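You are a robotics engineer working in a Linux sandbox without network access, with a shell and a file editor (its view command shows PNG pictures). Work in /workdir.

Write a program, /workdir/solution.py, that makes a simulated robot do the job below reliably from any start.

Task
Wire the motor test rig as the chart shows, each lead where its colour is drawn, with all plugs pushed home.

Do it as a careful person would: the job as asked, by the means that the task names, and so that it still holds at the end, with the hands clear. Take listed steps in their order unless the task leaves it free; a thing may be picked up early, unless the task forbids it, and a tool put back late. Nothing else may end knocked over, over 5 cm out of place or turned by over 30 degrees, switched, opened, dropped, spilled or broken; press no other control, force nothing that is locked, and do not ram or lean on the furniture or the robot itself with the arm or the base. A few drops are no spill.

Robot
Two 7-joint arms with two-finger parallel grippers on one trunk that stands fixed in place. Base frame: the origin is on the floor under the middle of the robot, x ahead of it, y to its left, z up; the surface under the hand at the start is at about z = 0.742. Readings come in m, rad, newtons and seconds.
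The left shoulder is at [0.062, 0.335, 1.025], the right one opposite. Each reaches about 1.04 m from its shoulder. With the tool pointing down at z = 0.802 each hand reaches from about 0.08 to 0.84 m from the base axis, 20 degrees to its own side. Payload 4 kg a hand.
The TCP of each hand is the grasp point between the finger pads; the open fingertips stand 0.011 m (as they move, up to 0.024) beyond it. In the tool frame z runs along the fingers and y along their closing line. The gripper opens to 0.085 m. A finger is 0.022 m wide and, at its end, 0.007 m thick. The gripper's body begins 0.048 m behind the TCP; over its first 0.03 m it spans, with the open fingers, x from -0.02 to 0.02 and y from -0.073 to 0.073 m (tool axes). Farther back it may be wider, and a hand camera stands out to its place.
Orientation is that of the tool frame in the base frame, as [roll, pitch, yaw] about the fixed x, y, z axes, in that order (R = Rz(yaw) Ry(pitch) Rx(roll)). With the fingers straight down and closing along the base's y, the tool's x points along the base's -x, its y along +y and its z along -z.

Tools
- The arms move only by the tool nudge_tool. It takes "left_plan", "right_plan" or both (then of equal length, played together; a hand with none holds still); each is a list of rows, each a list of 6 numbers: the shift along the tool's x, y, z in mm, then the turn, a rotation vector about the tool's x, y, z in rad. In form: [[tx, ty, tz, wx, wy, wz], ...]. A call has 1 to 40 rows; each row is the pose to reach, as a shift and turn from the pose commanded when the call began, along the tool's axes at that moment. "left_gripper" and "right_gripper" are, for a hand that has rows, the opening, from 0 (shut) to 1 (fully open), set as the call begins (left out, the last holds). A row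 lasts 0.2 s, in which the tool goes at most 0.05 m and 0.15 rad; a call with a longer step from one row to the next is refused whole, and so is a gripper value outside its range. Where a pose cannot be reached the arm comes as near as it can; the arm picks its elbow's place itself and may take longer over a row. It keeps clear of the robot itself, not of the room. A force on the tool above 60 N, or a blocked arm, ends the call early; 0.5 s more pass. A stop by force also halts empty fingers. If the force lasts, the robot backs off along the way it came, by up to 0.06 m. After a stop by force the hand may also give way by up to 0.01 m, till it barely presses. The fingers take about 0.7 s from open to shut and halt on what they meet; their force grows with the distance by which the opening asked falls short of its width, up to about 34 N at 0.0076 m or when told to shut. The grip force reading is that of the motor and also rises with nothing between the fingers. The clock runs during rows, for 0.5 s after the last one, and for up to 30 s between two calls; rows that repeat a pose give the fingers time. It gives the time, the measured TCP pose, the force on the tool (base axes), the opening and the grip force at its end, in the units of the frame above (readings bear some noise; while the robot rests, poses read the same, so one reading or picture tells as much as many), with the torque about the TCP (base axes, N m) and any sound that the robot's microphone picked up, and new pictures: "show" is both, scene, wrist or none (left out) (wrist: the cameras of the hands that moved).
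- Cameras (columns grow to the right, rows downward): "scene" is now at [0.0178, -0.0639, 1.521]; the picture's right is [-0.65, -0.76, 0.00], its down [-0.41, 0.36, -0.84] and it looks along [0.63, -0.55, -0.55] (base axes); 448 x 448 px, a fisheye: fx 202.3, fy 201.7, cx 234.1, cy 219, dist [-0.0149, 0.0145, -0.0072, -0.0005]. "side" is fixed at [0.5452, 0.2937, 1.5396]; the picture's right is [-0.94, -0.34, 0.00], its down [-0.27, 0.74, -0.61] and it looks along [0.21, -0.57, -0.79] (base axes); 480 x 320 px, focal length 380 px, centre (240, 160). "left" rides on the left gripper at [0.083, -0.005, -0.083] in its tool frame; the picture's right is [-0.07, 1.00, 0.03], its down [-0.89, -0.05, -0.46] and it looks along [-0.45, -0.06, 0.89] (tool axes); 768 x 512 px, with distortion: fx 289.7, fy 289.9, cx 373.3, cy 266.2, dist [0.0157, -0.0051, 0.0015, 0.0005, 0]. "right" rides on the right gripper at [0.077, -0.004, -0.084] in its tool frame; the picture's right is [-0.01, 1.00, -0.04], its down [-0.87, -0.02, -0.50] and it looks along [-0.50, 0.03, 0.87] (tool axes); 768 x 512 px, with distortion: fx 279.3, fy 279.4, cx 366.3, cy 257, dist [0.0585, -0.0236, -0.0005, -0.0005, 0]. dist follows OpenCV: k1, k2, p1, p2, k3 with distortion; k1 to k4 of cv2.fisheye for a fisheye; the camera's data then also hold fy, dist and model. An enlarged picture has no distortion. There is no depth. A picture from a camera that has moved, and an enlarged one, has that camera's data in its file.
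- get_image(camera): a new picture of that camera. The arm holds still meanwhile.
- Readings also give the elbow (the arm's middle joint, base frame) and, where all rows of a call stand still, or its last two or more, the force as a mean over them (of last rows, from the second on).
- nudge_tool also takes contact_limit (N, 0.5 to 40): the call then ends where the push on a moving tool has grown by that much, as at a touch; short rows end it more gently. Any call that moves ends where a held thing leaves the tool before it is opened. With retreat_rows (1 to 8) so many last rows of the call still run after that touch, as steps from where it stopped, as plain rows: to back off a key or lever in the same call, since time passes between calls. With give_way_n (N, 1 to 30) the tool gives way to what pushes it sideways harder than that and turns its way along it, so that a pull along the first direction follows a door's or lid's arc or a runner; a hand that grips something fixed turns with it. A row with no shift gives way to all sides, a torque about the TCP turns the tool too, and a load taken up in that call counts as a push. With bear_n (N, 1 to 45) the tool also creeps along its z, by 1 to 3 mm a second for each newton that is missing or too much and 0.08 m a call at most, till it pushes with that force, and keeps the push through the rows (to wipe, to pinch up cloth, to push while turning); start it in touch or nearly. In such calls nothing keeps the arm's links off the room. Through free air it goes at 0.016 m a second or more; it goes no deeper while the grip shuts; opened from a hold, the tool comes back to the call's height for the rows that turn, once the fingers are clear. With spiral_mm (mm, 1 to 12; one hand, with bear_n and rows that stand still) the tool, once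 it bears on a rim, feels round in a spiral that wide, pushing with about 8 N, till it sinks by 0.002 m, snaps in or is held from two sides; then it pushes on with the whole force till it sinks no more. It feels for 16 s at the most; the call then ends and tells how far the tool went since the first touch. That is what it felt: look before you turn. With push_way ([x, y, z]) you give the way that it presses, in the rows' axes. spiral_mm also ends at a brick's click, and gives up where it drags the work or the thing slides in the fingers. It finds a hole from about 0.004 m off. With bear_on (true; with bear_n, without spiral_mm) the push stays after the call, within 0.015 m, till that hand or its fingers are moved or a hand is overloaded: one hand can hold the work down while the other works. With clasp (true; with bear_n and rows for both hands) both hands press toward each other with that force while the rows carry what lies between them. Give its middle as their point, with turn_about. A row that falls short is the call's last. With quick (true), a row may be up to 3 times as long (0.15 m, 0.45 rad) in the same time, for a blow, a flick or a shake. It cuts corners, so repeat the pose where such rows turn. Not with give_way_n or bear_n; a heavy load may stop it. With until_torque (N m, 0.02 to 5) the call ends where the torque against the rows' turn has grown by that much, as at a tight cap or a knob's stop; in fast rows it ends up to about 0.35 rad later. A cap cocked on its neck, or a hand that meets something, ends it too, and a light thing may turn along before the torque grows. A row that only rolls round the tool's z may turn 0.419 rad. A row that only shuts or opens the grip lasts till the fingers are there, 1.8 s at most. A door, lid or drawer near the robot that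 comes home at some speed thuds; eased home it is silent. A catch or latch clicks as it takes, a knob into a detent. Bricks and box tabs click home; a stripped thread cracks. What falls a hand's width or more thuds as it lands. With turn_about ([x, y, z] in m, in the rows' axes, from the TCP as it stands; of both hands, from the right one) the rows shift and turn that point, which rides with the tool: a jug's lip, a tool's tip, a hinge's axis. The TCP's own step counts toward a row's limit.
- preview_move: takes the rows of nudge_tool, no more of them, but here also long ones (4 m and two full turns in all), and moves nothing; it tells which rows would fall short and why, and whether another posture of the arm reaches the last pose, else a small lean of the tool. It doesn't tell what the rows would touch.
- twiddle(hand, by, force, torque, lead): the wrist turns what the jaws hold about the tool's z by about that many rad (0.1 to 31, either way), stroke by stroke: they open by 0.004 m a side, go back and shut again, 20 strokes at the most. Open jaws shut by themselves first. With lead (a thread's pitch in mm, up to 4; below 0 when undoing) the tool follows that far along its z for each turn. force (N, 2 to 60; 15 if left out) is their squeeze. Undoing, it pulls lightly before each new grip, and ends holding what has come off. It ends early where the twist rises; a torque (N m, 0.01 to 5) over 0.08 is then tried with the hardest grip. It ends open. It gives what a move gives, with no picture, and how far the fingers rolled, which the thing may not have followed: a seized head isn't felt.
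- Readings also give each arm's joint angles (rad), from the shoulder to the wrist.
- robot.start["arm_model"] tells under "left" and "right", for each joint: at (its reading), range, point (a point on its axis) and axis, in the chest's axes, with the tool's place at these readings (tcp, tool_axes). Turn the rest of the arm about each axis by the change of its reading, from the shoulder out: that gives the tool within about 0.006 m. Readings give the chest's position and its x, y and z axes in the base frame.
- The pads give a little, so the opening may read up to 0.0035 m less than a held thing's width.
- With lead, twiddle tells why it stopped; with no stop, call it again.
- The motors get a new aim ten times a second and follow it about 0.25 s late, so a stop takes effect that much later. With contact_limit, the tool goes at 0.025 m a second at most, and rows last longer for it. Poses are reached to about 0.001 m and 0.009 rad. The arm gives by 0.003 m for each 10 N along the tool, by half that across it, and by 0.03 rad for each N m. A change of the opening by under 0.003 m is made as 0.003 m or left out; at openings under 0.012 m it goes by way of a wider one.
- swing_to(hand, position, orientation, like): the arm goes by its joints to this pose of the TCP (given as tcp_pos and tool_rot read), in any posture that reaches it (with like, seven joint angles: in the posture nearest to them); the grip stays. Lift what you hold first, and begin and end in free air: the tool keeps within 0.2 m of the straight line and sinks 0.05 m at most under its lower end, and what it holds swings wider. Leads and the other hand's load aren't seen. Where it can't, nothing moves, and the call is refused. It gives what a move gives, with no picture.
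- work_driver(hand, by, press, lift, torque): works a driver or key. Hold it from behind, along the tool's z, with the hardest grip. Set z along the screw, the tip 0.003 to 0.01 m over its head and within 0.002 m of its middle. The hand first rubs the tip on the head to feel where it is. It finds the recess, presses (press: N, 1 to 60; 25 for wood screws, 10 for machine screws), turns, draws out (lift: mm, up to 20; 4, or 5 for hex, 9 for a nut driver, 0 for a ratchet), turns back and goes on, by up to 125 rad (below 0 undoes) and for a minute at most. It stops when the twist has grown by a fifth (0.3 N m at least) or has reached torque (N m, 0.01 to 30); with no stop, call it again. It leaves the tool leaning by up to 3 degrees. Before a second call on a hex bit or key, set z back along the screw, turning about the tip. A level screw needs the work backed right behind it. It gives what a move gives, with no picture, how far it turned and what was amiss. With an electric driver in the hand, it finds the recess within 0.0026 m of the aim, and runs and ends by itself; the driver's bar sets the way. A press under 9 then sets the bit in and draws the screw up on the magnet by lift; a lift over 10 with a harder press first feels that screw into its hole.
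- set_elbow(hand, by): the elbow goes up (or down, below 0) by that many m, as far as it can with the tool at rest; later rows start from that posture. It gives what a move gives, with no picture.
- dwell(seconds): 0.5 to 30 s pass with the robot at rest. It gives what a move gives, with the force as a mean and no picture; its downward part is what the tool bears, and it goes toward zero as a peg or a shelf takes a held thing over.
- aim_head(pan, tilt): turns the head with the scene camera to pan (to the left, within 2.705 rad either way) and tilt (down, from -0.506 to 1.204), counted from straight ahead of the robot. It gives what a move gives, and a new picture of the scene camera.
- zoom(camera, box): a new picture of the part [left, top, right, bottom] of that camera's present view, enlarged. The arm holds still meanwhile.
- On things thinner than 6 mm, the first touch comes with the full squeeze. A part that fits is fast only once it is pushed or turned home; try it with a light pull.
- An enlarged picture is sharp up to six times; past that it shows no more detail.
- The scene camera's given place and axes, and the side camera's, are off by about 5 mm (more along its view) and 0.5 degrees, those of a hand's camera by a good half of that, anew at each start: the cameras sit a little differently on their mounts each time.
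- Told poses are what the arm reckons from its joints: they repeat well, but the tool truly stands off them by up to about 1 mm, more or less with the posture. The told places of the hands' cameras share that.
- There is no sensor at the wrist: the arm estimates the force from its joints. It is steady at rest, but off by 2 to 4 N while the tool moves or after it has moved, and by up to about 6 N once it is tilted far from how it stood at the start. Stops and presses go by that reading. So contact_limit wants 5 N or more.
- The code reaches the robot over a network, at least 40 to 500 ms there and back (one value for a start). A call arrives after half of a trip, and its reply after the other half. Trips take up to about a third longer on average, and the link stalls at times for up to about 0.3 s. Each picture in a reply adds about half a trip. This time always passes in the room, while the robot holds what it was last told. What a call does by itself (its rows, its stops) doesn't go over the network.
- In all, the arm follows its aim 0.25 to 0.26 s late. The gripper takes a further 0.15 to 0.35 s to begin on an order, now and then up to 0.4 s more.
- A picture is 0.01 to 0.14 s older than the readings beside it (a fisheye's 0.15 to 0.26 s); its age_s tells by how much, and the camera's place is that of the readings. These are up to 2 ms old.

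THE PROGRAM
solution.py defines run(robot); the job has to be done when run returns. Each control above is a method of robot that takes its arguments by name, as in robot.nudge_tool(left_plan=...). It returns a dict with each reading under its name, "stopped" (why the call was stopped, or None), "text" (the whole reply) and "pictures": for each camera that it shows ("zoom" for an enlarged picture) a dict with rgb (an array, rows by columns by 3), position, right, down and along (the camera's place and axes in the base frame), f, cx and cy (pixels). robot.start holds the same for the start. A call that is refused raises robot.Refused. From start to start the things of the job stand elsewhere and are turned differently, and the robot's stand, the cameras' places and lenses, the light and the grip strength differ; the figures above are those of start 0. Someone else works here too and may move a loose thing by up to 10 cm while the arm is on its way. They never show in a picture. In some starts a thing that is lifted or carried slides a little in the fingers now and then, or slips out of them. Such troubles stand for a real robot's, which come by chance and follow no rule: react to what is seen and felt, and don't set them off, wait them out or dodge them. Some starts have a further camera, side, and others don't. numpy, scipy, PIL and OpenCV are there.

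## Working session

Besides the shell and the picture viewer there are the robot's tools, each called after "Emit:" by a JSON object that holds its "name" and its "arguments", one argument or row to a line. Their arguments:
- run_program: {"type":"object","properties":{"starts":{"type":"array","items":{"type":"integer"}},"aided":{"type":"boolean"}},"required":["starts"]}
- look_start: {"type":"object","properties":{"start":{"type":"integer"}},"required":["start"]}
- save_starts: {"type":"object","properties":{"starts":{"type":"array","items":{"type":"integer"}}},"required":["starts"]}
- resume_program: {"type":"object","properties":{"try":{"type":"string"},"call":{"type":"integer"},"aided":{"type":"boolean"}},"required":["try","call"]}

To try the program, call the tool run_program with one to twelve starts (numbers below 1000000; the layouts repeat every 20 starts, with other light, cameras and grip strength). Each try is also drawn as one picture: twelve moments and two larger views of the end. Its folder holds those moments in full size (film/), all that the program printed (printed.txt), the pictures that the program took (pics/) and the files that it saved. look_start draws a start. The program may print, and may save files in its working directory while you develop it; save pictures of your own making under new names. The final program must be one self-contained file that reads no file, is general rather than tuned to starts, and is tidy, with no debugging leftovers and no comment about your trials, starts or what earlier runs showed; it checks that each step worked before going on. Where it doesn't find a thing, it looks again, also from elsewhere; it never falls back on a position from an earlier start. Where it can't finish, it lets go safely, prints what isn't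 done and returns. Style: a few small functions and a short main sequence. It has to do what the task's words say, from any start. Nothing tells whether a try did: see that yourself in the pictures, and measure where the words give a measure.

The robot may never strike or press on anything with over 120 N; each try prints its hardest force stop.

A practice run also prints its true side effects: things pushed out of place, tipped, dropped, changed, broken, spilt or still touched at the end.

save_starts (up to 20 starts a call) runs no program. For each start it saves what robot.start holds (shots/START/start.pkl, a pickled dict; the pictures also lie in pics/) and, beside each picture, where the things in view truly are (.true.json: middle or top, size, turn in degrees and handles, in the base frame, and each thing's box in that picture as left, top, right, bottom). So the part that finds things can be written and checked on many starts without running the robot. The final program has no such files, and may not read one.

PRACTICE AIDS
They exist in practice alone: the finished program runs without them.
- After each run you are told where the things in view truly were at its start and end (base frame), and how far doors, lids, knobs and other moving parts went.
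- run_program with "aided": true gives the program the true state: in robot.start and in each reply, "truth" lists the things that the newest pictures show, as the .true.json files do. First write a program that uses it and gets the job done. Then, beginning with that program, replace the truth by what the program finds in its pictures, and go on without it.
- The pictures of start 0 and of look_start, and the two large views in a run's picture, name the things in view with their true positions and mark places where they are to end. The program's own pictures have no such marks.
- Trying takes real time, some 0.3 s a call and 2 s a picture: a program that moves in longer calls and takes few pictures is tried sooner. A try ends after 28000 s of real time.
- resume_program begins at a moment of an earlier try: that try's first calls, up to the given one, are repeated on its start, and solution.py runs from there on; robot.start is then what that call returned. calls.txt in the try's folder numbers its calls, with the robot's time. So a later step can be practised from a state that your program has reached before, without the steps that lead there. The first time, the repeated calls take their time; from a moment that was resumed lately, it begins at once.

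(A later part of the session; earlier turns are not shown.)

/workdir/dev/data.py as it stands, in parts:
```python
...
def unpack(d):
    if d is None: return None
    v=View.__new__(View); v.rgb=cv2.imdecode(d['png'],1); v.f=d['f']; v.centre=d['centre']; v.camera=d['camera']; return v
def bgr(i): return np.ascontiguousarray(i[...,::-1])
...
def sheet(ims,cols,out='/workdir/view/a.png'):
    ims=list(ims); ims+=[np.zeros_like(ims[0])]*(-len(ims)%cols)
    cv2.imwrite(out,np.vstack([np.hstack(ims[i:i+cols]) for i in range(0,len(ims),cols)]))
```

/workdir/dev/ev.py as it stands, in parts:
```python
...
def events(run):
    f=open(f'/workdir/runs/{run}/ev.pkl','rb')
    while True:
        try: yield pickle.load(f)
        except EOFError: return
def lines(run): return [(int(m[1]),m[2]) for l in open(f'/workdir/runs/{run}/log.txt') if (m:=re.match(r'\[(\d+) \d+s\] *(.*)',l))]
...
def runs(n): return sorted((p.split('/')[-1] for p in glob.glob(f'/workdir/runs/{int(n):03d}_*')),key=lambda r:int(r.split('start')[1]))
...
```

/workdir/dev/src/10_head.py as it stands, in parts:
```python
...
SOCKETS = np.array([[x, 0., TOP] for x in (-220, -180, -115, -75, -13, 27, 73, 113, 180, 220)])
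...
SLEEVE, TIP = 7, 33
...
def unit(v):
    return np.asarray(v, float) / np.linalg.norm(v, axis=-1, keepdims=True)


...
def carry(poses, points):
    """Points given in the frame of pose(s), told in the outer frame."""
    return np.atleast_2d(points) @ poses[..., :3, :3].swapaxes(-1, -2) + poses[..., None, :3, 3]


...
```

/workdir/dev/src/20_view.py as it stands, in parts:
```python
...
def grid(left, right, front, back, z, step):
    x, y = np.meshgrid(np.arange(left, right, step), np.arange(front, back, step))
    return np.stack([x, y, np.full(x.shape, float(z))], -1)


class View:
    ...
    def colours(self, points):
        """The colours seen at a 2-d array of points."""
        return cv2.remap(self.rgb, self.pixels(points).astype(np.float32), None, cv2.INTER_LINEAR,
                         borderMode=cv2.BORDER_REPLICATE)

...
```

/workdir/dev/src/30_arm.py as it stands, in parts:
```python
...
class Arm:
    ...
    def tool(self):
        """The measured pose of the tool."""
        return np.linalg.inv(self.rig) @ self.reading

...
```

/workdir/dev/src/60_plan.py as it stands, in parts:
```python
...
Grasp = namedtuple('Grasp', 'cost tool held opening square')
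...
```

Emit:
{"name": "run_program", "arguments": {
  "starts": [0,1,2,3,4,5,6,8,10,15,16,19]
}}

```text
start 0: the program ran to its end; ended at 1945 s after 1084 calls; force stops 1, the hardest at 60 N; side effects: none; picture: runs/013_start0/film.png
truly, at the start (base frame, m): black lead middle [0.736, -0.054, 0.758]; black plug middle [0.731, -0.013, 0.748], turned 0.0 degrees; black plug middle [0.659, 0.022, 0.748], turned -87.0 degrees; red lead middle [0.717, -0.145, 0.751]; red plug middle [0.656, -0.129, 0.751], turned -4.0 degrees; red plug middle [0.655, -0.201, 0.751], turned 74.0 degrees; orange lead middle [0.697, -0.453, 0.749]; orange plug middle [0.705, -0.57, 0.748], turned -68.0 degrees; orange plug middle [0.646, -0.479, 0.748], turned 157.0 degrees; yellow lead middle [0.734, -0.383, 0.75]; yellow plug middle [0.642, -0.285, 0.751], turned 152.0 degrees; yellow plug middle [0.706, -0.521, 0.748], turned -93.0 degrees; blue lead middle [0.676, -0.525, 0.759]; blue plug middle [0.599, -0.541, 0.749], turned 106.0 degrees; blue plug middle [0.637, -0.536, 0.748], turned 160.0 degrees; knurled nut middle [0.561, 0.194, 0.749], turned -110.0 degrees
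truly, at the end (base frame, m): black lead middle [0.613, -0.161, 0.797]; black plug middle [0.584, -0.036, 0.788], turned -72.0 degrees; black plug middle [0.567, -0.247, 0.788], turned -144.0 degrees; red lead middle [0.643, -0.136, 0.783]; red plug middle [0.576, -0.143, 0.788], turned -115.0 degrees; red plug middle [0.581, -0.079, 0.788], turned -119.0 degrees; orange lead middle [0.598, -0.241, 0.799]; orange plug middle [0.565, -0.285, 0.788], turned -112.0 degrees; orange plug middle [0.573, -0.183, 0.788], turned -119.0 degrees; yellow lead middle [0.59, -0.315, 0.8]; yellow plug middle [0.561, -0.326, 0.788], turned -48.0 degrees; yellow plug middle [0.553, -0.435, 0.788], turned -75.0 degrees; blue lead middle [0.569, -0.427, 0.796]; blue plug middle [0.558, -0.371, 0.788], turned -125.0 degrees; blue plug middle [0.55, -0.477, 0.788], turned -105.0 degrees
filled [0, 1, 2, 3, 4, 5, 6, 7, 8, 9]
sim 1945 real 2591 cpu 118

start 1: the program ran to its end; ended at 2223 s after 1193 calls; force stops 1, the hardest at 60 N; side effects: none; picture: runs/013_start1/film.png
truly, at the start (base frame, m): black lead middle [0.863, 0.035, 0.746]; black plug middle [0.874, 0.115, 0.738], turned 63.0 degrees; black plug middle [0.814, 0.077, 0.738], turned -147.0 degrees; red lead middle [0.786, 0.004, 0.738]; red plug middle [0.714, 0.131, 0.739], turned 71.0 degrees; red plug middle [0.777, -0.118, 0.738], turned -166.0 degrees; orange lead middle [0.708, -0.189, 0.749]; orange plug middle [0.688, -0.276, 0.742], turned -9.0 degrees; orange plug middle [0.68, -0.143, 0.74], turned 15.0 degrees; yellow lead middle [0.718, -0.269, 0.738]; yellow plug middle [0.687, -0.1, 0.738], turned 121.0 degrees; yellow plug middle [0.691, -0.429, 0.741], turned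 -46.0 degrees; blue lead middle [0.784, -0.299, 0.762]; blue plug middle [0.825, -0.329, 0.739], turned 111.0 degrees; blue plug middle [0.69, -0.234, 0.741], turned 28.0 degrees; knurled nut middle [0.587, 0.188, 0.74], turned -81.0 degrees
truly, at the end (base frame, m): black lead middle [0.651, -0.103, 0.776]; black plug middle [0.603, -0.18, 0.778], turned -135.0 degrees; black plug middle [0.595, 0.027, 0.778], turned -137.0 degrees; red lead middle [0.68, -0.074, 0.77]; red plug middle [0.597, -0.011, 0.778], turned -109.0 degrees; red plug middle [0.6, -0.075, 0.778], turned -87.0 degrees; orange lead middle [0.692, -0.227, 0.776]; orange plug middle [0.775, -0.169, 0.742], turned -135.0 degrees; orange plug middle [0.605, -0.216, 0.784], turned -74.0 degrees; yellow lead middle [0.701, -0.315, 0.772]; yellow plug middle [0.784, -0.392, 0.742], turned 178.0 degrees; yellow plug middle [0.612, -0.368, 0.778], turned -60.0 degrees; blue lead middle [0.661, -0.312, 0.786]; blue plug middle [0.61, -0.302, 0.788], turned -82.0 degrees; blue plug middle [0.614, -0.41, 0.778], turned -103.0 degrees
TIME [0, 1, 2, 4, 8, 9]
sim 2223 real 2985 cpu 144

start 2: the program ran to its end; ended at 2221 s after 1244 calls; force stops 0; side effects: none; picture: runs/013_start2/film.png
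truly, at the start (base frame, m): black lead middle [0.866, -0.175, 0.737]; black plug middle [0.868, -0.233, 0.737], turned -107.0 degrees; black plug middle [0.828, -0.137, 0.737], turned 91.0 degrees; red lead middle [0.778, -0.262, 0.735]; red plug middle [0.759, -0.08, 0.737], turned -86.0 degrees; red plug middle [0.778, -0.43, 0.737], turned 18.0 degrees; orange lead middle [0.686, -0.439, 0.743]; orange plug middle [0.67, -0.357, 0.741], turned -112.0 degrees; orange plug middle [0.619, -0.539, 0.737], turned -20.0 degrees; yellow lead middle [0.748, -0.567, 0.75]; yellow plug middle [0.696, -0.513, 0.737], turned -114.0 degrees; yellow plug middle [0.696, -0.61, 0.737], turned 96.0 degrees; blue lead middle [0.694, -0.392, 0.742]; blue plug middle [0.752, -0.235, 0.737], turned 117.0 degrees; blue plug middle [0.628, -0.524, 0.746], turned 165.0 degrees; black detector middle [0.672, 0.069, 0.743], turned -46.0 degrees
truly, at the end (base frame, m): black lead middle [0.614, -0.225, 0.778]; black plug middle [0.576, -0.327, 0.777], turned -74.0 degrees; black plug middle [0.615, -0.125, 0.777], turned -85.0 degrees; red lead middle [0.629, -0.167, 0.783]; red plug middle [0.601, -0.167, 0.784], turned 138.0 degrees; red plug middle [0.595, -0.23, 0.777], turned -106.0 degrees; orange lead middle [0.623, -0.349, 0.772]; orange plug middle [0.568, -0.371, 0.777], turned -141.0 degrees; orange plug middle [0.602, -0.26, 0.787], turned -147.0 degrees; yellow lead middle [0.62, -0.454, 0.779]; yellow plug middle [0.541, -0.52, 0.777], turned -108.0 degrees; yellow plug middle [0.657, -0.384, 0.754], turned -111.0 degrees; blue lead middle [0.607, -0.476, 0.784]; blue plug middle [0.553, -0.454, 0.777], turned -107.0 degrees; blue plug middle [0.534, -0.559, 0.777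], turned -98.0 degrees
TIME [0, 2, 4, 5, 7, 8, 9]
sim 2221 real 2880 cpu 144

start 3: the program ran to its end; ended at 2218 s after 1068 calls; force stops 0; side effects: none; picture: runs/013_start3/film.png
truly, at the start (base frame, m): black lead middle [0.672, -0.303, 0.757]; black plug middle [0.688, -0.223, 0.743], turned -68.0 degrees; black plug middle [0.686, -0.349, 0.74], turned 2.0 degrees; red lead middle [0.808, -0.156, 0.746]; red plug middle [0.866, -0.11, 0.741], turned 50.0 degrees; red plug middle [0.855, -0.076, 0.742], turned -164.0 degrees; orange lead middle [0.801, -0.074, 0.738]; orange plug middle [0.75, -0.009, 0.74], turned 109.0 degrees; orange plug middle [0.76, -0.053, 0.741], turned 171.0 degrees; yellow lead middle [0.68, -0.574, 0.741]; yellow plug middle [0.644, -0.648, 0.745], turned 0.0 degrees; yellow plug middle [0.665, -0.578, 0.741], turned 81.0 degrees; blue lead middle [0.691, -0.56, 0.742]; blue plug middle [0.752, -0.506, 0.742], turned -80.0 degrees; blue plug middle [0.773, -0.587, 0.741], turned 20.0 degrees; crossbar middle [0.641, 0.346, 0.744], turned -118.0 degrees
truly, at the end (base frame, m): black lead middle [0.644, -0.219, 0.786]; black plug middle [0.601, -0.325, 0.78], turned -99.0 degrees; black plug middle [0.622, -0.12, 0.78], turned -115.0 degrees; red lead middle [0.664, -0.215, 0.785]; red plug middle [0.617, -0.161, 0.78], turned -132.0 degrees; red plug middle [0.61, -0.22, 0.78], turned -46.0 degrees; orange lead middle [0.631, -0.292, 0.787]; orange plug middle [0.589, -0.366, 0.78], turned 124.0 degrees; orange plug middle [0.607, -0.264, 0.78], turned -109.0 degrees; yellow lead middle [0.605, -0.466, 0.782]; yellow plug middle [0.59, -0.413, 0.78], turned -151.0 degrees; yellow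 plug middle [0.58, -0.518, 0.782], turned -117.0 degrees; blue lead middle [0.641, -0.544, 0.761]; blue plug middle [0.586, -0.453, 0.78], turned -149.0 degrees; blue plug middle [0.575, -0.559, 0.78], turned -139.0 degrees
TIME [0, 1, 2, 3, 4, 5, 6, 8, 9]
sim 2218 real 2838 cpu 112

start 4: the program ran to its end; ended at 2214 s after 1005 calls; force stops 0; side effects: none; picture: runs/013_start4/film.png
truly, at the start (base frame, m): black lead middle [0.629, 0.553, 0.752]; black plug middle [0.612, 0.556, 0.75], turned 156.0 degrees; black plug middle [0.623, 0.468, 0.75], turned -176.0 degrees; red lead middle [0.693, 0.458, 0.752]; red plug middle [0.672, 0.364, 0.75], turned -21.0 degrees; red plug middle [0.753, 0.399, 0.75], turned 129.0 degrees; orange lead middle [0.63, 0.439, 0.754]; orange plug middle [0.703, 0.306, 0.755], turned -10.0 degrees; orange plug middle [0.541, 0.575, 0.75], turned 15.0 degrees; yellow lead middle [0.749, 0.293, 0.756]; yellow plug middle [0.625, 0.328, 0.751], turned -179.0 degrees; yellow plug middle [0.819, 0.209, 0.75], turned -157.0 degrees; blue lead middle [0.87, 0.128, 0.748]; blue plug middle [0.916, 0.077, 0.751], turned -87.0 degrees; blue plug middle [0.836, 0.042, 0.75], turned -162.0 degrees; black detector middle [0.384, 0.555, 0.756], turned -66.0 degrees
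truly, at the end (base frame, m): black lead middle [0.562, 0.338, 0.792]; black plug middle [0.454, 0.391, 0.79], turned -49.0 degrees; black plug middle [0.588, 0.23, 0.79], turned -100.0 degrees; red lead middle [0.615, 0.36, 0.77]; red plug middle [0.663, 0.353, 0.755], turned 48.0 degrees; red plug middle [0.523, 0.308, 0.796], turned -94.0 degrees; orange lead middle [0.611, 0.298, 0.79]; orange plug middle [0.614, 0.2, 0.79], turned -94.0 degrees; orange plug middle [0.548, 0.278, 0.79], turned -92.0 degrees; yellow lead middle [0.746, 0.201, 0.768]; yellow plug middle [0.644, 0.163, 0.79], turned -109.0 degrees; yellow plug middle [0.82, 0.223, 0.75], turned 20.0 degrees; blue lead middle [0.755, 0.129, 0.78]; blue plug middle [0.887, 0.144, 0.753], turned -52.0 degrees; blue plug middle [0.642, 0.075, 0.754], turned -146.0 degrees; knurled nut middle [0.301, 0.573, 0.751], turned -81.0 degrees
TIME [0, 3, 4, 5, 6]
sim 2214 real 2631 cpu 113

start 5: the program ran to its end; ended at 2071 s after 1046 calls; force stops 0; side effects: none; picture: runs/013_start5/film.png
truly, at the start (base frame, m): black lead middle [0.726, -0.105, 0.75]; black plug middle [0.679, -0.17, 0.748], turned 180.0 degrees; black plug middle [0.68, -0.096, 0.744], turned -16.0 degrees; red lead middle [0.774, -0.137, 0.753]; red plug middle [0.752, -0.201, 0.744], turned -168.0 degrees; red plug middle [0.812, -0.184, 0.744], turned -156.0 degrees; orange lead middle [0.752, -0.136, 0.75]; orange plug middle [0.768, 0.014, 0.744], turned 2.0 degrees; orange plug middle [0.694, -0.236, 0.747], turned -22.0 degrees; yellow lead middle [0.764, -0.297, 0.75]; yellow plug middle [0.711, -0.341, 0.744], turned 44.0 degrees; yellow plug middle [0.721, -0.25, 0.747], turned -176.0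 degrees; blue lead middle [0.805, -0.505, 0.746]; blue plug middle [0.789, -0.542, 0.748], turned 84.0 degrees; blue plug middle [0.795, -0.409, 0.745], turned -16.0 degrees; knurled nut middle [0.584, 0.133, 0.745], turned -54.0 degrees
truly, at the end (base frame, m): black lead middle [0.657, -0.13, 0.775]; black plug middle [0.609, -0.246, 0.784], turned -99.0 degrees; black plug middle [0.597, -0.038, 0.787], turned -85.0 degrees; red lead middle [0.663, -0.15, 0.78]; red plug middle [0.599, -0.081, 0.784], turned -130.0 degrees; red plug middle [0.603, -0.145, 0.784], turned -118.0 degrees; orange lead middle [0.637, -0.224, 0.789]; orange plug middle [0.606, -0.183, 0.784], turned -88.0 degrees; orange plug middle [0.61, -0.288, 0.784], turned -147.0 degrees; yellow lead middle [0.721, -0.428, 0.767]; yellow plug middle [0.796, -0.382, 0.745], turned -43.0 degrees; yellow plug middle [0.62, -0.439, 0.784], turned -109.0 degrees; blue lead middle [0.722, -0.455, 0.782]; blue plug middle [0.623, -0.479, 0.784], turned -109.0 degrees; blue plug middle [0.763, -0.364, 0.744], turned -131.0 degrees; crossbar middle [0.533, 0.385, 0.748], turned -73.0 degrees
filled [0, 1, 2, 3, 4, 5, 7, 8, 9]
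sim 2071 real 2628 cpu 123

start 6: the program ran to its end; ended at 2220 s after 1172 calls; force stops 1, the hardest at 60 N; side effects: none; picture: runs/013_start6/film.png
truly, at the start (base frame, m): black lead middle [0.706, -0.109, 0.75]; black plug middle [0.702, -0.181, 0.741], turned -2.0 degrees; black plug middle [0.697, -0.138, 0.741], turned 32.0 degrees; red lead middle [0.859, -0.007, 0.739]; red plug middle [0.824, 0.086, 0.741], turned 35.0 degrees; red plug middle [0.816, -0.042, 0.741], turned 25.0 degrees; orange lead middle [0.792, -0.217, 0.76]; orange plug middle [0.756, -0.217, 0.741], turned -157.0 degrees; orange plug middle [0.761, -0.279, 0.741], turned 160.0 degrees; yellow lead middle [0.817, -0.328, 0.746]; yellow plug middle [0.757, -0.323, 0.741], turned 2.0 degrees; yellow plug middle [0.755, -0.377, 0.741], turned 143.0 degrees; blue lead middle [0.809, -0.432, 0.752]; blue plug middle [0.787, -0.43, 0.744], turned 75.0 degrees; blue plug middle [0.712, -0.44, 0.741], turned 152.0 degrees; knurled nut middle [0.531, 0.255, 0.742], turned -138.0 degrees
truly, at the end (base frame, m): black lead middle [0.704, -0.042, 0.765]; black plug middle [0.797, -0.137, 0.749], turned 139.0 degrees; black plug middle [0.599, 0.032, 0.781], turned -138.0 degrees; red lead middle [0.635, -0.054, 0.798]; red plug middle [0.601, -0.007, 0.781], turned -115.0 degrees; red plug middle [0.601, -0.074, 0.781], turned -159.0 degrees; orange lead middle [0.635, -0.086, 0.78]; orange plug middle [0.604, -0.107, 0.781], turned -36.0 degrees; orange plug middle [0.609, -0.211, 0.781], turned -71.0 degrees; yellow lead middle [0.678, -0.28, 0.774]; yellow plug middle [0.613, -0.362, 0.781], turned -39.0 degrees; yellow plug middle [0.609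, -0.261, 0.781], turned -130.0 degrees; blue lead middle [0.631, -0.333, 0.79]; blue plug middle [0.611, -0.301, 0.781], turned -136.0 degrees; blue plug middle [0.615, -0.405, 0.781], turned -91.0 degrees; crossbar middle [0.566, 0.475, 0.745], turned -75.0 degrees
TIME [0, 1, 2, 3, 5, 6, 7, 8, 9]
sim 2220 real 2688 cpu 140

start 8: the program ran to its end; ended at 2235 s after 1189 calls; force stops 2, the hardest at 60 N; side effects: none; picture: runs/013_start8/film.png
truly, at the start (base frame, m): black lead middle [0.867, -0.225, 0.751]; black plug middle [0.812, -0.263, 0.753], turned -129.0 degrees; black plug middle [0.884, -0.162, 0.753], turned 41.0 degrees; red lead middle [0.612, -0.478, 0.782]; red plug middle [0.734, -0.466, 0.753], turned -50.0 degrees; red plug middle [0.63, -0.546, 0.753], turned -11.0 degrees; orange lead middle [0.771, -0.303, 0.755]; orange plug middle [0.732, -0.369, 0.755], turned -48.0 degrees; orange plug middle [0.683, -0.32, 0.754], turned -12.0 degrees; yellow lead middle [0.676, -0.559, 0.752]; yellow plug middle [0.616, -0.636, 0.752], turned -148.0 degrees; blue lead middle [0.666, -0.607, 0.754]; blue plug middle [0.649, -0.5, 0.754], turned 1.0 degrees; blue plug middle [0.595, -0.736, 0.752], turned 71.0 degrees; knurled nut middle [0.615, 0.023, 0.754], turned -108.0 degrees; square pillar middle [0.806, -0.023, 0.813], turned -103.0 degrees
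truly, at the end (base frame, m): black lead middle [0.652, -0.256, 0.801]; black plug middle [0.585, -0.377, 0.793], turned -92.0 degrees; black plug middle [0.63, -0.178, 0.806], turned -53.0 degrees; red lead middle [0.599, -0.423, 0.8]; red plug middle [0.605, -0.281, 0.793], turned -144.0 degrees; red plug middle [0.577, -0.469, 0.811], turned 147.0 degrees; orange lead middle [0.667, -0.38, 0.778]; orange plug middle [0.577, -0.417, 0.793], turned -100.0 degrees; orange plug middle [0.598, -0.317, 0.792], turned -100.0 degrees; yellow lead middle [0.59, -0.475, 0.798]; yellow plug middle [0.567, -0.46, 0.802], turned -62.0 degrees; yellow plug middle [0.545, -0.568, 0.795], turned -121.0 degrees; blue lead middle [0.572, -0.517, 0.8]; blue plug middle [0.537, -0.607, 0.793], turned -125.0 degrees; blue plug middle [0.559, -0.499, 0.793], turned -64.0 degrees
TIME []
sim 2235 real 2816 cpu 134

start 10: the program ran to its end; ended at 1755 s after 965 calls; force stops 0; side effects: none; picture: runs/013_start10/film.png
truly, at the start (base frame, m): black lead middle [0.776, -0.178, 0.765]; black plug middle [0.793, -0.134, 0.755], turned 122.0 degrees; black plug middle [0.664, -0.176, 0.758], turned -18.0 degrees; red lead middle [0.714, -0.265, 0.752]; red plug middle [0.764, -0.118, 0.755], turned 38.0 degrees; red plug middle [0.617, -0.398, 0.757], turned -11.0 degrees; orange lead middle [0.652, -0.327, 0.785]; orange plug middle [0.647, -0.212, 0.758], turned 170.0 degrees; orange plug middle [0.63, -0.356, 0.755], turned -177.0 degrees; yellow lead middle [0.728, -0.472, 0.756]; yellow plug middle [0.648, -0.42, 0.757], turned 137.0 degrees; yellow plug middle [0.643, -0.499, 0.777], turned -101.0 degrees; blue lead middle [0.762, -0.483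, 0.755]; blue plug middle [0.767, -0.343, 0.755], turned -11.0 degrees; blue plug middle [0.685, -0.636, 0.755], turned 53.0 degrees; knurled nut middle [0.566, 0.057, 0.756], turned -61.0 degrees
truly, at the end (base frame, m): black lead middle [0.682, -0.229, 0.813]; black plug middle [0.688, -0.227, 0.776], turned -17.0 degrees; black plug middle [0.584, -0.141, 0.795], turned -148.0 degrees; red lead middle [0.636, -0.223, 0.797]; red plug middle [0.573, -0.18, 0.795], turned 157.0 degrees; red plug middle [0.567, -0.241, 0.795], turned -98.0 degrees; orange lead middle [0.537, -0.343, 0.797]; orange plug middle [0.539, -0.383, 0.795], turned -141.0 degrees; orange plug middle [0.559, -0.282, 0.796], turned -122.0 degrees; yellow lead middle [0.596, -0.465, 0.788]; yellow plug middle [0.531, -0.428, 0.795], turned -141.0 degrees; yellow plug middle [0.513, -0.53, 0.795], turned -90.0 degrees; blue lead middle [0.588, -0.526, 0.788]; blue plug middle [0.505, -0.571, 0.795], turned -111.0 degrees; blue plug middle [0.524, -0.467, 0.795], turned -120.0 degrees
filled [0, 1, 2, 3, 5, 6, 7, 8, 9]
sim 1755 real 2273 cpu 129

start 15: the program ran to its end; ended at 2226 s after 1071 calls; force stops 3, the hardest at 60 N; side effects: none; picture: runs/013_start15/film.png
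truly, at the start (base frame, m): black lead middle [0.761, -0.213, 0.745]; black plug middle [0.752, -0.119, 0.742], turned 72.0 degrees; black plug middle [0.652, -0.227, 0.743], turned 51.0 degrees; red lead middle [0.673, -0.316, 0.749]; red plug middle [0.628, -0.375, 0.744], turned 40.0 degrees; red plug middle [0.755, -0.342, 0.741], turned 170.0 degrees; orange lead middle [0.681, -0.467, 0.741]; orange plug middle [0.741, -0.426, 0.741], turned -23.0 degrees; orange plug middle [0.667, -0.627, 0.741], turned -99.0 degrees; yellow lead middle [0.646, -0.535, 0.742]; yellow plug middle [0.619, -0.418, 0.743], turned -13.0 degrees; yellow plug middle [0.58, -0.647, 0.742], turned 172.0 degrees; blue lead middle [0.639, -0.435, 0.747]; blue plug middle [0.577, -0.566, 0.744], turned -12.0 degrees; blue plug middle [0.634, -0.283, 0.744], turned -12.0 degrees; knurled nut middle [0.577, 0.093, 0.743], turned -124.0 degrees
truly, at the end (base frame, m): black lead middle [0.719, -0.135, 0.753]; black plug middle [0.59, -0.128, 0.781], turned -85.0 degrees; black plug middle [0.781, -0.251, 0.741], turned -88.0 degrees; red lead middle [0.613, -0.209, 0.782]; red plug middle [0.577, -0.171, 0.781], turned 156.0 degrees; red plug middle [0.568, -0.233, 0.781], turned -121.0 degrees; orange lead middle [0.598, -0.29, 0.791]; orange plug middle [0.56, -0.272, 0.781], turned -117.0 degrees; orange plug middle [0.538, -0.367, 0.782], turned -45.0 degrees; yellow lead middle [0.576, -0.503, 0.783]; yellow plug middle [0.508, -0.52, 0.781], turned -102.0 degrees; yellow plug middle [0.53, -0.416, 0.781], turned -104.0 degrees; blue lead middle [0.562, -0.411, 0.779]; blue plug middle [0.641, -0.319, 0.753], turned -105.0 degrees; blue plug middle [0.499, -0.557, 0.781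], turned -73.0 degrees
TIME [0, 1, 2, 3, 5, 6, 8, 9]
sim 2226 real 2682 cpu 125

start 16: the program ran to its end; ended at 1927 s after 1071 calls; force stops 0; side effects: none; picture: runs/013_start16/film.png
truly, at the start (base frame, m): black lead middle [0.737, -0.249, 0.765]; black plug middle [0.707, -0.251, 0.753], turned -169.0 degrees; black plug middle [0.723, -0.289, 0.751], turned 161.0 degrees; red lead middle [0.738, -0.262, 0.754]; red plug middle [0.715, -0.349, 0.751], turned 159.0 degrees; red plug middle [0.729, -0.192, 0.754], turned 13.0 degrees; orange lead middle [0.804, -0.169, 0.756]; orange plug middle [0.825, -0.269, 0.751], turned 142.0 degrees; orange plug middle [0.869, -0.046, 0.751], turned -9.0 degrees; yellow lead middle [0.792, -0.512, 0.748]; yellow plug middle [0.692, -0.48, 0.754], turned 176.0 degrees; yellow plug middle [0.757, -0.615, 0.752], turned 156.0 degrees; blue lead middle [0.736, -0.576, 0.751]; blue plug middle [0.739, -0.477, 0.773], turned -93.0 degrees; blue plug middle [0.642, -0.559, 0.751], turned 82.0 degrees; knurled nut middle [0.618, 0.156, 0.752], turned -62.0 degrees
truly, at the end (base frame, m): black lead middle [0.697, -0.26, 0.779]; black plug middle [0.704, -0.247, 0.753], turned -106.0 degrees; black plug middle [0.625, -0.285, 0.791], turned -146.0 degrees; red lead middle [0.691, -0.18, 0.783]; red plug middle [0.631, -0.182, 0.791], turned -128.0 degrees; red plug middle [0.635, -0.115, 0.791], turned -85.0 degrees; orange lead middle [0.694, -0.278, 0.791]; orange plug middle [0.63, -0.22, 0.791], turned -97.0 degrees; orange plug middle [0.623, -0.325, 0.791], turned -149.0 degrees; yellow lead middle [0.672, -0.421, 0.789]; yellow plug middle [0.617, -0.476, 0.791], turned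 -117.0 degrees; yellow plug middle [0.622, -0.365, 0.791], turned -46.0 degrees; blue lead middle [0.687, -0.463, 0.787]; blue plug middle [0.615, -0.515, 0.791], turned -93.0 degrees; blue plug middle [0.62, -0.41, 0.791], turned -131.0 degrees
filled [1, 2, 3, 4, 5, 6, 7, 8, 9]
sim 1927 real 2370 cpu 142

start 19: the program ran to its end; ended at 2221 s after 1170 calls; force stops 0; side effects: none; picture: runs/013_start19/film.png
truly, at the start (base frame, m): black lead middle [0.776, -0.103, 0.763]; black plug middle [0.697, -0.056, 0.75], turned 82.0 degrees; black plug middle [0.686, -0.126, 0.751], turned 156.0 degrees; red lead middle [0.866, -0.201, 0.754]; red plug middle [0.918, -0.161, 0.747], turned 23.0 degrees; red plug middle [0.819, -0.188, 0.748], turned 163.0 degrees; orange lead middle [0.666, -0.441, 0.752]; orange plug middle [0.648, -0.451, 0.748], turned 62.0 degrees; orange plug middle [0.655, -0.543, 0.749], turned -163.0 degrees; yellow lead middle [0.737, -0.435, 0.748]; yellow plug middle [0.676, -0.504, 0.75], turned 172.0 degrees; yellow plug middle [0.765, -0.368, 0.748], turned -20.0 degrees; blue lead middle [0.68, -0.503, 0.755]; blue plug middle [0.7, -0.611, 0.747], turned -142.0 degrees; blue plug middle [0.639, -0.413, 0.767], turned 4.0 degrees; knurled nut middle [0.628, 0.124, 0.749], turned -65.0 degrees
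truly, at the end (base frame, m): black lead middle [0.665, -0.207, 0.782]; black plug middle [0.62, -0.072, 0.787], turned -134.0 degrees; black plug middle [0.59, -0.277, 0.787], turned -143.0 degrees; red lead middle [0.716, -0.152, 0.773]; red plug middle [0.793, -0.148, 0.748], turned 24.0 degrees; red plug middle [0.615, -0.11, 0.787], turned -117.0 degrees; orange lead middle [0.628, -0.407, 0.785]; orange plug middle [0.576, -0.425, 0.791], turned 97.0 degrees; orange plug middle [0.586, -0.314, 0.787], turned -98.0 degrees; yellow lead middle [0.597, -0.406, 0.805]; yellow plug middle [0.579, -0.356, 0.787], turned -45.0 degrees; yellow plug middle [0.565, -0.466, 0.787], turned -111.0 degrees; blue lead middle [0.61, -0.464, 0.799]; blue plug middle [0.558, -0.507, 0.787], turned -125.0 degrees; blue plug middle [0.651, -0.445, 0.761], turned 33.0 degrees
TIME [0, 1, 3, 4, 5, 6, 8, 9]
sim 2221 real 2773 cpu 129
```

```bash
cd /workdir/dev; cat > st.py <<'E'
from ev import *
from collections import Counter
C=Counter()
for r in runs(sys.argv[1]):
    o=[]; t=0
    for n,l in lines(r):
        if l.startswith('SURVEY'): o.append(f'|{n}')
        elif l.startswith('INSPECT'): col=l.split()[2]; col={'black':'K','red':'R','orange':'O','yellow':'Y','blue':'B'}[col]
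        elif l.startswith('calibrated'): o.append('cal'+l.split()[1][0])
        elif l.startswith('plan'): s=l.split('socket ')[1].split()[0]; o.append(col+('r' if s=='None' else s))
        elif l.startswith('CORD'): o[-1]+='c'; C['cord']+=1
        elif 'spiral' in l: o[-1]+='~'; C['spiral']+=1
        elif 'left the tool' in l: o[-1]+='L'
        elif l.startswith('laid'): o[-1]+='_'; C['laid']+=1
        elif l.startswith('swing'): C['swing']+=1
        elif l.startswith('PRESS') and 'top' not in l: p=l.split()[2]; k='N' if p=='None' else '+' if abs(float(p))<1 else f'({p})'; o[-1]+=k; C['P'+k[0]]+=1
        elif l.startswith('SETBACK'):
            m=l[8:].split(' <')[0]; C[m+' <'+' '.join(l.split()[-2:])]+=1
            if 'no loose' in m: o.append(col+'?')
            elif 'gripped' in m: o.append(col+'!grip')
            elif o: o[-1]+='!'+{'nothing':'no','way':'held','rose':'rose','socket':'pin','fingers':'fing','down':'lay','at':'look','pose':'pose','reach':'reach','slipped':'slip'}.get(m.split()[-1],m.split()[-1])
    print(r[9:],':',' '.join(o))
for k,v in C.most_common(): print(v,k,end='; ')
E
python3 st.py 13
```

```text
0 : calr |63 O5~+ Or_ O? Kr_ K0c K0!no Rr_ R1~+ Rr!rose!held YrL!held Br_ B9~+ Br_ B7~+ Kr_ K0c K0L!no Y8c Y8~+ |525 Rr_ R2ccc R2~+ Yr!held O3ccc O3!fing K? K? K? K? O? |729 Or_ O3ccc O3~+ Y? K? Kr_ K0~+ Kr_ K4~+ |966 Y6~+++++++++++
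1 : calr |64 Kr_ Kr_ Kr_ Or!noL!rose Or_ O5!fing Y8!no Yr_ Y8+ B9+ Kr_ K0c K0+ B7!slip!lay Rr_ R? R2ccc R2~+ |497 Or_ Or_ Or!no Y? K4ccc K4+ R1+ O5~!slip!lay Y? |737 Yr_ Yr_ Yr_ Or_ Or_ Or_ B? B? O? O? |913 Yr_ Yr_ Yr_ Or_ O5ccc O3!no |1053 O5ccc Or_ Or_ O? Y6_ Yr_
2 : calr |63 B7~+ Kr_ Kr_ K4ccc K4~+ OrL!fing R2ccc R2~(4.4)+ K? Rr_ R1ccc R1_ R1ccc R1~!held!lay Y8~+ Y6~(13.1)(13.5)(8.2) Y6ccc Y6!slip_ Y? B9~+ |661 Or_ Or_ Or_ O5ccc O5~+ Kr_ K0c K0~(11.6)+ |907 Y? Or_ O3ccc O3~(4.3)(4.3)(5.0) Or_ |1058 O3ccc O3!slip!lay O? Y? |1139 |1151 |1163 |1175 |1187 |1199 |1211 Y? R? |1235
3 : calr |63 Or_ Or_ Or_ Or_ O3ccc O3+ Kr_ K4~+ Yr_ Yr_ Yr!no Yr_ Y8+ Rr_ Rr_ R1+!look B9+ Kr_ K0~+ B7+ |630 Rr_ Rr_ Rr_ Yr_ Y6+ Or_ Or_ O? R? O? |826 Or_ O5!no |877 Rr_ R2ccc R2+ O5++++++++
4 : call |62 Yr_ Y6~+ Br_ Br_ B7!held!lay R2ccc R2~!pose!fing K0~+ K? Rr_ Rr_ R2ccc R2!slip_ Or_ Or_ Or_ Yr_ Yr_ Yr_ B? |575 K? Br_ Br_ Br_ Or_ Or_ O3ccc O3~+ K? R? Y8L!rose!fing O5ccc O5~+ B? Y? |883 Kr_ K4ccc K4~+ Y8_
5 : calr |63 Kr_ K4~+ Kr_ K0~+ Or_ O5~+ Y8~~!pin!lay Y8c Y8~+ O? Rr_ Rr_ Rr_ R1~+ B9!pose_ B9!pose_ B9+ B7~+ |603 Rr_ R2ccc R2~+ Or_ Or_ O3ccc O3~+ Yr!fing |839 |851 |863 |875 Yr!fing |900 Yr!rose!held |935 Yr_ Y? Y? |981 Y? |999 Y? |1017 |1029 Y?
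6 : calr |65 K? Kr_ Kr_ Kr_ B9~+ Rr_ R1ccc R1~+ Rr_ R2ccc R2!slip!lay Or_ O3ccc O3~(5.9)+ Or_ O5ccc O5~+ Y6~+ Y? Br_ B7~+ |674 R2ccc Rr!fing K0ccc K0~+ K? Yr_ Y8+ K? K? R? |884 K? Rr_ R2ccc R2~+ K? |1004 K? Kr_ Kr_ Kr_ |1087 K? K? |1111 K? K? |1135 K? K? |1159 K?
8 : calr |65 Rr!noL!rose OrL!fing Yr_ Y8~(-3.4) Y? B9N Br_ B9(-3.3) R2ccc R2(-3.0) Or_ O3c O5~(-3.1) K? Kr_ K4~(9.6)(9.7)(9.9) Kr_ |549 Or_ O5ccc O3~(-3.4) B9ccc B9~~!pin_ B7c B7(-3.3) Y? Y8ccc Y8!held K4~(-3.0) Kr_ Kr_ K4ccc K0(9.9)(10.1)(4.8) K? Rr!held K? B? B? Y? B? |1045 K? Rr_ R? O? O? Y? K? O? K? K? B? Y? |1149 Y6
10 : calr |64 B9~+ Kr_ K0~+ R2ccc R2~+ Or_ O5~+ O? Y6~+ Y8~+ K4cc K4!held!held R1ccc Rr_ R1ccc R1~+ B7+ |601 Or_ O3ccc O3~+ K? K? |718 K? K? |743 K? K? |767 K? K? |791 K? K? |815 K? K? |839 K? K? |868 K? K? |892 K? K? |917 K? K? |941 K? K?
15 : calr |64 O5ccc O5~+ Br_ B9+ Rr_ R1~+ Y6~+ Yr!held B7!no Kr!fing R2ccc R2+ Or_ Or_ O3ccc Or_ Kr_ Kr_ K0~~!pin_ |606 K? Yr!fing B? O? K?!held K0ccc K0~+ Y? |730 Yr_ Y8~+ K? K? O3ccc O3!no |863 Or!fing Kr_ K4ccc K4!fing K? O? B? |980 O3ccc O3~+ K? K?
16 : calr |63 Or_ Or_ Or_ Rr_ R2ccc R2~+ R1ccc R1!fing Yr_ Yr_ Y8~+ Br_ B9!no B9~+ O3ccc O3+ Kr_ K4~+ K? Y? |578 R1ccc R1~+ B7~+ K? Or_ Or_ O5+ K? Y6+ |843 K? K? |867 K? K? |891 K? K? |916 K? K? |941 K? K? |965 K? K? |989 K? K? |1013 |1025 K? K? |1049 K? K?
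19 : calr |64 O5+ R!grip Or_ Or_ OrL!held Kr_ Kr_ K0ccc K0+ Kr_ K4+ R1ccc R1+ Y8+ B9+ |498 Yr_ Yr_ Yr_ Rr_ R2ccc Rr_ R2ccc Rr_ Or_ O3ccc O3+ B7c B7_ B7!slip_ Br_ |887 R2ccc R2_ Rr_ R2ccc R2_ Y6+ B? B? R? |1084 R2ccc R2_ R2ccc
665 swing; 191 cord; 160 laid; 135 no loose plug is there <handle plan; 107 P+; 77 spiral; 22 P(; 12 a place cannot be looked at <calibrate look; 12 the fingers closed on nothing <handle pick; 9 the hand was held up on its way <lay_down travel; 8 something is in the way of the fingers <handle pick; 7 the plug has slipped <handle insert; 7 there is no way to lay the plug down <handle lay_down; 6 the plug has left the fingers <wire handle; 3 the hand was held back as it rose <handle rise; 3 there is no way to a pose <travel swing; 3 the pin did not find the socket <handle insert; 2 the hand was held back as it rose <recover rise; 2 the hand was held up on its way <insert travel; 1 the hand was held up on its way <point_at travel; 1 a place cannot be looked at <inspect look; 1 PN; 1 the hand was held up on its way <look travel; 1 the plug cannot be gripped where it lies <handle plan; 
```

```bash
cd /workdir/dev; cat > k.py <<'E'
from ev import *
import types
T=[]
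for r in runs(sys.argv[1]):
  for e in events(r):
    if e['kind']=='socket':
        v=unpack(e['views'][0]); s=e['socket']
        T.append((r,e['n'],s,e['way'],v.colours(SOCKETS[s]+grid(-24,24,-24,24,0,0.25))))
pickle.dump(T,open('sock.pkl','wb'))
I=[]
for r,n,s,w,im in T:
    if w is None: continue
    im=cv2.resize(bgr(im[::-1]),(84,84),interpolation=cv2.INTER_AREA); cv2.putText(im,f'{r[9:]} {n}',(1,9),0,0.33,(255,0,255)); I.append(im)
sheet(I,18); print(len(T),len(I))
E
python3 k.py 13; for r in ../runs/013_*; do echo -n "${r#*start}: "; grep -E "PRESS top" $r/log.txt | awk '{printf "%s ",$NF}'; echo -n "| "; grep -E "PRESS [0-9]" $r/log.txt | awk '{printf "%s ",$NF}'; echo; done
```

```text
278 191
0: -0.6 -0.5 | -0.2 -0.4 -0.3 -0.4 -0.2 -0.4 -0.3 -0.1 -0.3 -0.4 -0.2 -0.1 -0.4 -0.3 -0.1 -0.1 -0.3 -0.3 -0.2 -0.2 
1: -0.3 -0.5 | 0.3 -0.1 0.2 0.2 0.2 0.2 
10: 0.1 0.1 | -0.3 -0.2 -0.4 -0.2 -0.2 -0.1 -0.1 -0.3 0.5 
15: -0.1 0.3 | 0.1 0.5 0.7 0.4 0.1 0.4 0.5 -0.2 
16: -0.0 -0.2 | 0.0 -0.1 -0.1 -0.4 -0.1 -0.4 -0.1 -0.1 -0.2 
19: -0.6 -0.5 | -0.2 -0.2 -0.0 -0.1 -0.2 -0.4 0.3 -0.1 
2: 0.2 0.5 | -0.0 -0.3 4.4 -0.0 -0.2 13.1 13.5 8.2 -0.3 -0.2 11.6 -0.1 4.3 4.3 5.0 
3: -1.4 -1.5 | -0.0 -0.3 -0.1 -0.2 -0.1 -0.1 -0.1 -0.1 -0.1 0.0 0.0 -0.2 -0.1 0.1 -0.1 0.1 -0.1 
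4: 0.5 0.4 | -0.2 -0.6 -0.5 -0.1 -0.2 
5: -0.1 -0.1 | -0.1 -0.2 -0.5 -0.4 -0.0 -0.6 -0.5 -0.3 -0.4 
6: 0.1 0.2 | -0.0 0.0 5.9 -0.1 -0.1 -0.1 -0.1 0.0 -0.4 -0.3 
8: 4.0 4.1 | -3.4 None -3.3 -3.0 -3.1 9.6 9.7 9.9 -3.4 -3.3 -3.0 9.9 10.1 4.8 
```

View /workdir/view/a.png

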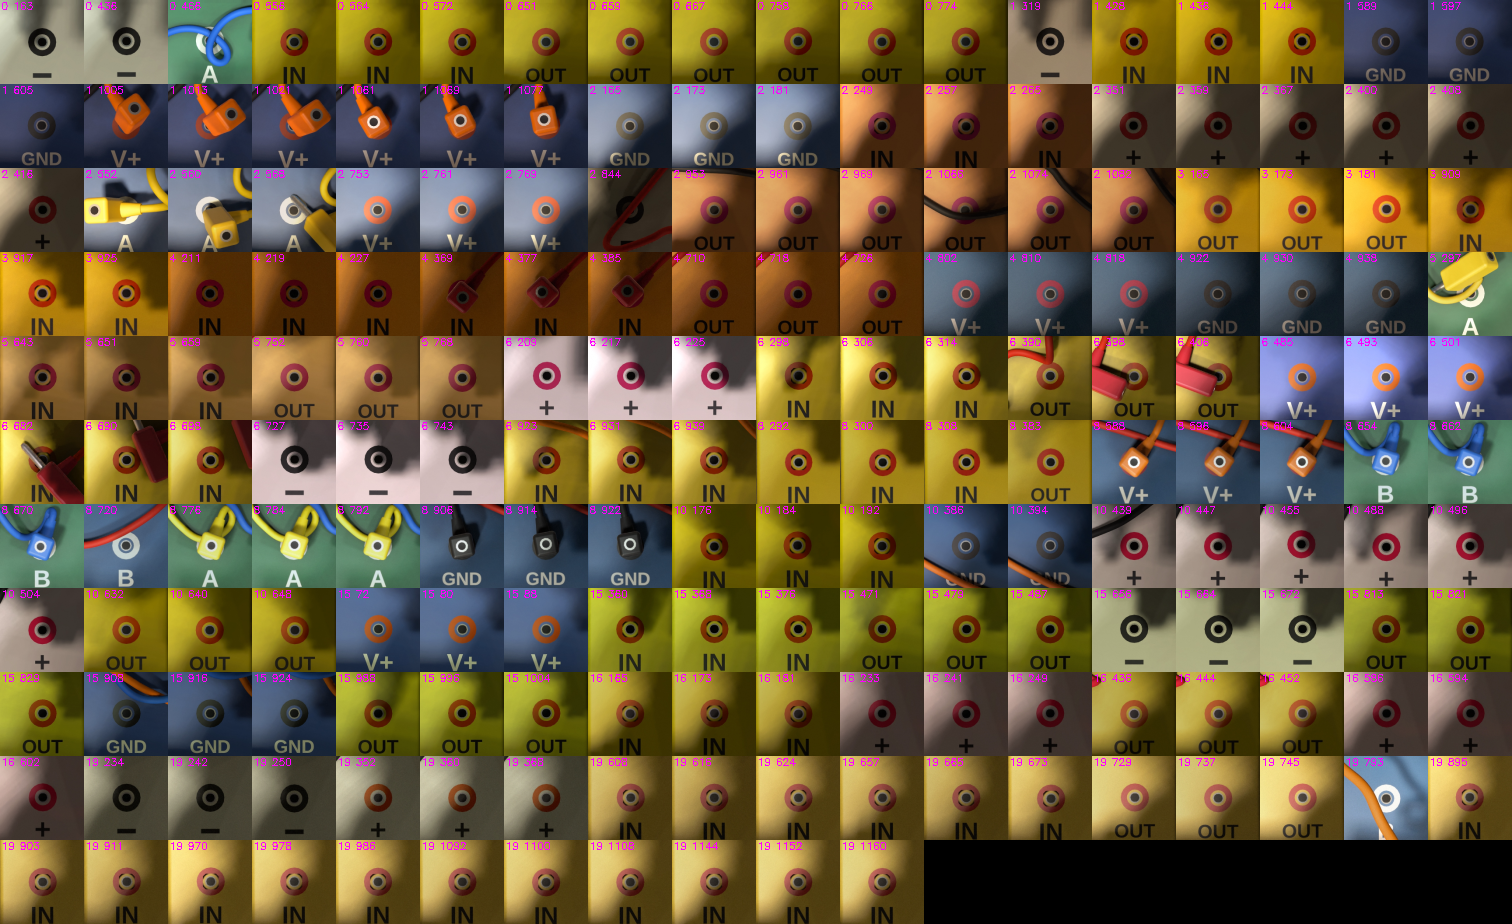

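```bash
cd /workdir/dev; cat > ins.py <<'E'
from ev import *
def vec(l,k): return np.array(re.search(k+r' \[(.*?)\]',l)[1].split(),float)
def records(N):
  for r in runs(N):
    L=lines(r); E=list(events(r))
    for i,e in enumerate(E):
        if e['kind']=='plan': s=e['socket']; k=0; g=Grasp(*e['grasp'])
        if e['kind']=='hand':
            k+=1
            if k<2: continue
            nxt=min([x['n'] for x in E[i+1:i+2]]+[1e9]); P=e['plug'][0]; tool=e['tool']; off=carry(tool@P,TIP*Z)[0]-tool[:3,3]
            ax=np.array([unit(np.cross(tool[:3,1],Z)),tool[:3,1],Z]); o=[]; res=''
            for n,l in L:
                if e['n']<n<=nxt or (n==e['n'] and 'SETB' in l):
                    if l.startswith('play') and ("limit': 7" in l or 'spiral' in l): o.append(('S' if 'SANK' in l else 's' if 'spiral' in l else 'T',ax@(vec(l,'at')+off-SOCKETS[s]),ax@vec(l,'F')))
                    if l.startswith('PRESS') and len(res)<12: res+=' P'+l.split()[2]
                    if l.startswith('SETBACK') and len(res)<12: res+=' !'+l.split('<')[0].split()[-1]
            yield dict(r=r,e=e,s=s,k=k,g=g,o=o,res=res,ax=ax)
sl=lambda h:np.degrees(np.arctan2(h[0,2],h[2,2]))
if __name__=='__main__':
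  R=sorted(records(sys.argv[1]),key=lambda x:sl(x['g'].held))
  for x in R[::int(sys.argv[2])]:
    print(x['r'][9:],x['e']['n'],f"{sl(x['g'].held):.0f}>{sl(x['e']['plug'][0]):.0f} f{x['e']['plug'][2]:.1f}",*[k+','.join(f'{v:.1f}' for v in p) for k,p,F in x['o']],x['res'])
E
python3 ins.py 13 2
```

```text
3 738 -91>-88 f0.7 T-0.4,0.6,-8.7  P-0.1
6 839 -90>-90 f0.7 T-0.4,-0.2,-11.9  P-0.4 !there
16 539 -90>-87 f0.6 T-0.3,0.3,-7.4 S0.9,0.5,-14.3  P-0.1 !there
19 471 -88>-90 f0.3 T1.2,0.7,-13.8  P-0.4
2 441 -88>-84 f0.6 T-2.8,-0.1,-5.2 S-1.9,1.8,-12.3  !way !down
16 330 -86>-87 f0.7 T-0.4,0.1,-6.1 S0.5,0.4,-12.2  P-0.1
1 272 -86>-82 f0.4 T-2.0,0.4,-10.4  P-0.1
15 248 -84>-80 f0.5 T-2.2,-0.6,-3.5 S-0.6,-0.8,-11.9  P0.7
10 327 -84>-84 f0.6 T-1.8,-0.6,-7.3 S-1.6,-1.9,-14.4  P-0.2
2 1106 -83>-83 f0.3  !slipped !down
1 347 -82>-82 f0.6 T0.1,-0.3,-11.7  P0.2
4 963 -82>-81 f0.5 T-2.9,-0.4,-5.9 S0.5,-0.7,-13.6  P-0.2
19 275 -81>-82 f0.7 T-0.4,0.3,-14.6  P-0.2
15 285 -81>-79 f0.7 T-2.3,-0.1,-5.4 S0.9,1.3,-13.6  P0.4
8 268 -80>-78 f0.6 T-3.9,0.1,-6.2  P-3.3
3 993 -79>-76 f0.4 T-2.1,0.3,-8.6  P0.0 P0.0 P-0.2
1 712 -79>-101 f0.7  !slipped !down
6 251 -78>-80 f0.2 T-0.9,1.6,-5.0 S0.2,-0.3,-14.5  P0.0
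16 665 -77>-72 f0.4 T-0.9,-0.0,-4.1 S5.2,1.4,-18.3  P-0.1 !there
8 948 -76>-70 f0.4 T-3.6,0.5,-8.2  P9.9 P10.1 P4.8
6 160 -75>-72 f0.5 T-0.8,0.1,-5.1 S0.8,0.2,-13.0  P-0.0
8 1173 -73>-73 f0.6 
5 445 -73>-72 f0.5 T-1.2,0.1,-6.3 S-0.2,-0.4,-13.6  P-0.0
3 207 -72>-71 f0.4 T-2.0,-0.8,-8.1  P-0.0
3 384 -71>-71 f0.4 T-1.0,0.9,-10.7  P-0.1
3 603 -71>-71 f0.2 T0.6,0.0,-13.2  P-0.1
8 209 -70>-71 f0.5 T-1.3,0.4,-8.6  PNone
8 410 -70>-70 f0.5 T-0.0,0.3,-6.1 S1.9,0.2,-17.7  P-3.1 !there
16 816 -68>-68 f0.6 T-0.3,-0.5,-12.1  P-0.2
3 954 -67>-65 f0.4 T0.3,-0.1,-13.7  P-0.1
8 631 -67>-69 f0.4 T1.4,-0.7,-1.2 S2.0,-1.6,-14.8  P-3.4
5 275 -67>-85 f0.5 T3.8,0.2,-6.3 s6.9,1.2,-6.9 
0 802 -67>-63 f0.3 T-1.2,0.9,-4.2 S2.6,0.3,-11.1  P-0.3 !there
2 291 -66>-66 f0.2 T-1.9,1.1,-4.3 s0.9,4.3,-10.8  P4.4 P-0.0 !there
19 396 -66>-62 f0.2  P-0.1
15 577 -66>-65 f0.4 T0.9,0.3,0.7 S-2.9,-3.7,-5.1 
8 336 -65>-63 f0.3 T-2.4,0.1,-10.0  P-3.0
8 702 -65>-64 f0.4 T4.4,-3.0,8.6 S13.3,-7.5,-1.9  !socket
10 153 -65>-64 f0.6 T-0.4,-0.9,-5.3 S1.1,-4.7,-12.4  P-0.2
0 603 -65>-61 f0.4 T-3.4,0.4,-5.0 S-1.4,-0.7,-12.6  P-0.4
2 209 -65>-64 f0.6 T-1.1,-0.8,0.3 S0.5,0.8,-14.1  P-0.3
8 841 -64>-63 f0.6 T-1.2,-2.5,0.1 S-1.2,1.3,-13.2  P-3.0
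0 496 -63>-67 f0.5 T-0.1,0.4,-6.3 S1.6,0.5,-15.3  P-0.2
3 466 -61>-57 f0.3 T0.8,-0.2,-10.8  P-0.2 !at
1 669 -61>-62 f0.3 T-0.5,-0.2,-13.2  P0.2
3 266 -61>-57 f0.4 T-1.4,1.6,-6.2 S0.3,1.8,-13.9  P-0.3
19 87 -61>-63 f0.3 T2.3,0.9,-14.0  P-0.2 !lies
6 570 -61>-58 f0.5 T-3.9,0.2,-2.6 S-2.0,-0.1,-10.9  P-0.1 !there
19 846 -60>-65 f0.1  !slipped
16 480 -59>-60 f0.3 T1.4,0.4,-12.6  P-0.4
6 969 -57>-64 f0.3 T4.3,0.6,-2.4 S8.4,-0.3,-9.0  P-0.3 !there
5 795 -56>-59 f0.3 T-0.7,0.4,0.8 S4.2,-0.7,-6.6  P-0.4
2 632 -55>-55 f0.5 T-4.8,0.7,-1.9 s-2.2,1.4,-4.3  P-0.3
0 391 -54>-53 f0.2 T-1.8,-0.2,-6.1 S-0.6,-1.3,-13.5  P-0.4
4 413 -53>-68 f0.3  !slipped
0 878 -52>-51 f0.5 T0.0,0.7,-4.8 S3.5,2.7,-12.5  P-0.1
6 432 -51>-49 f0.3 T-0.3,0.9,-5.6 S1.7,1.7,-12.3  P5.9 P-0.1
2 873 -46>-35 f0.6 T0.7,-0.1,1.0 S-3.7,0.0,-6.1  P11.6 P-0.1
16 413 19>20 f1.0 T-0.3,-0.0,-6.3 S-0.3,0.5,-13.3  P-0.1
15 1031 50>51 f0.8 T-0.1,-0.5,-6.8 S-3.0,-0.3,-16.5  P-0.2 !there
```

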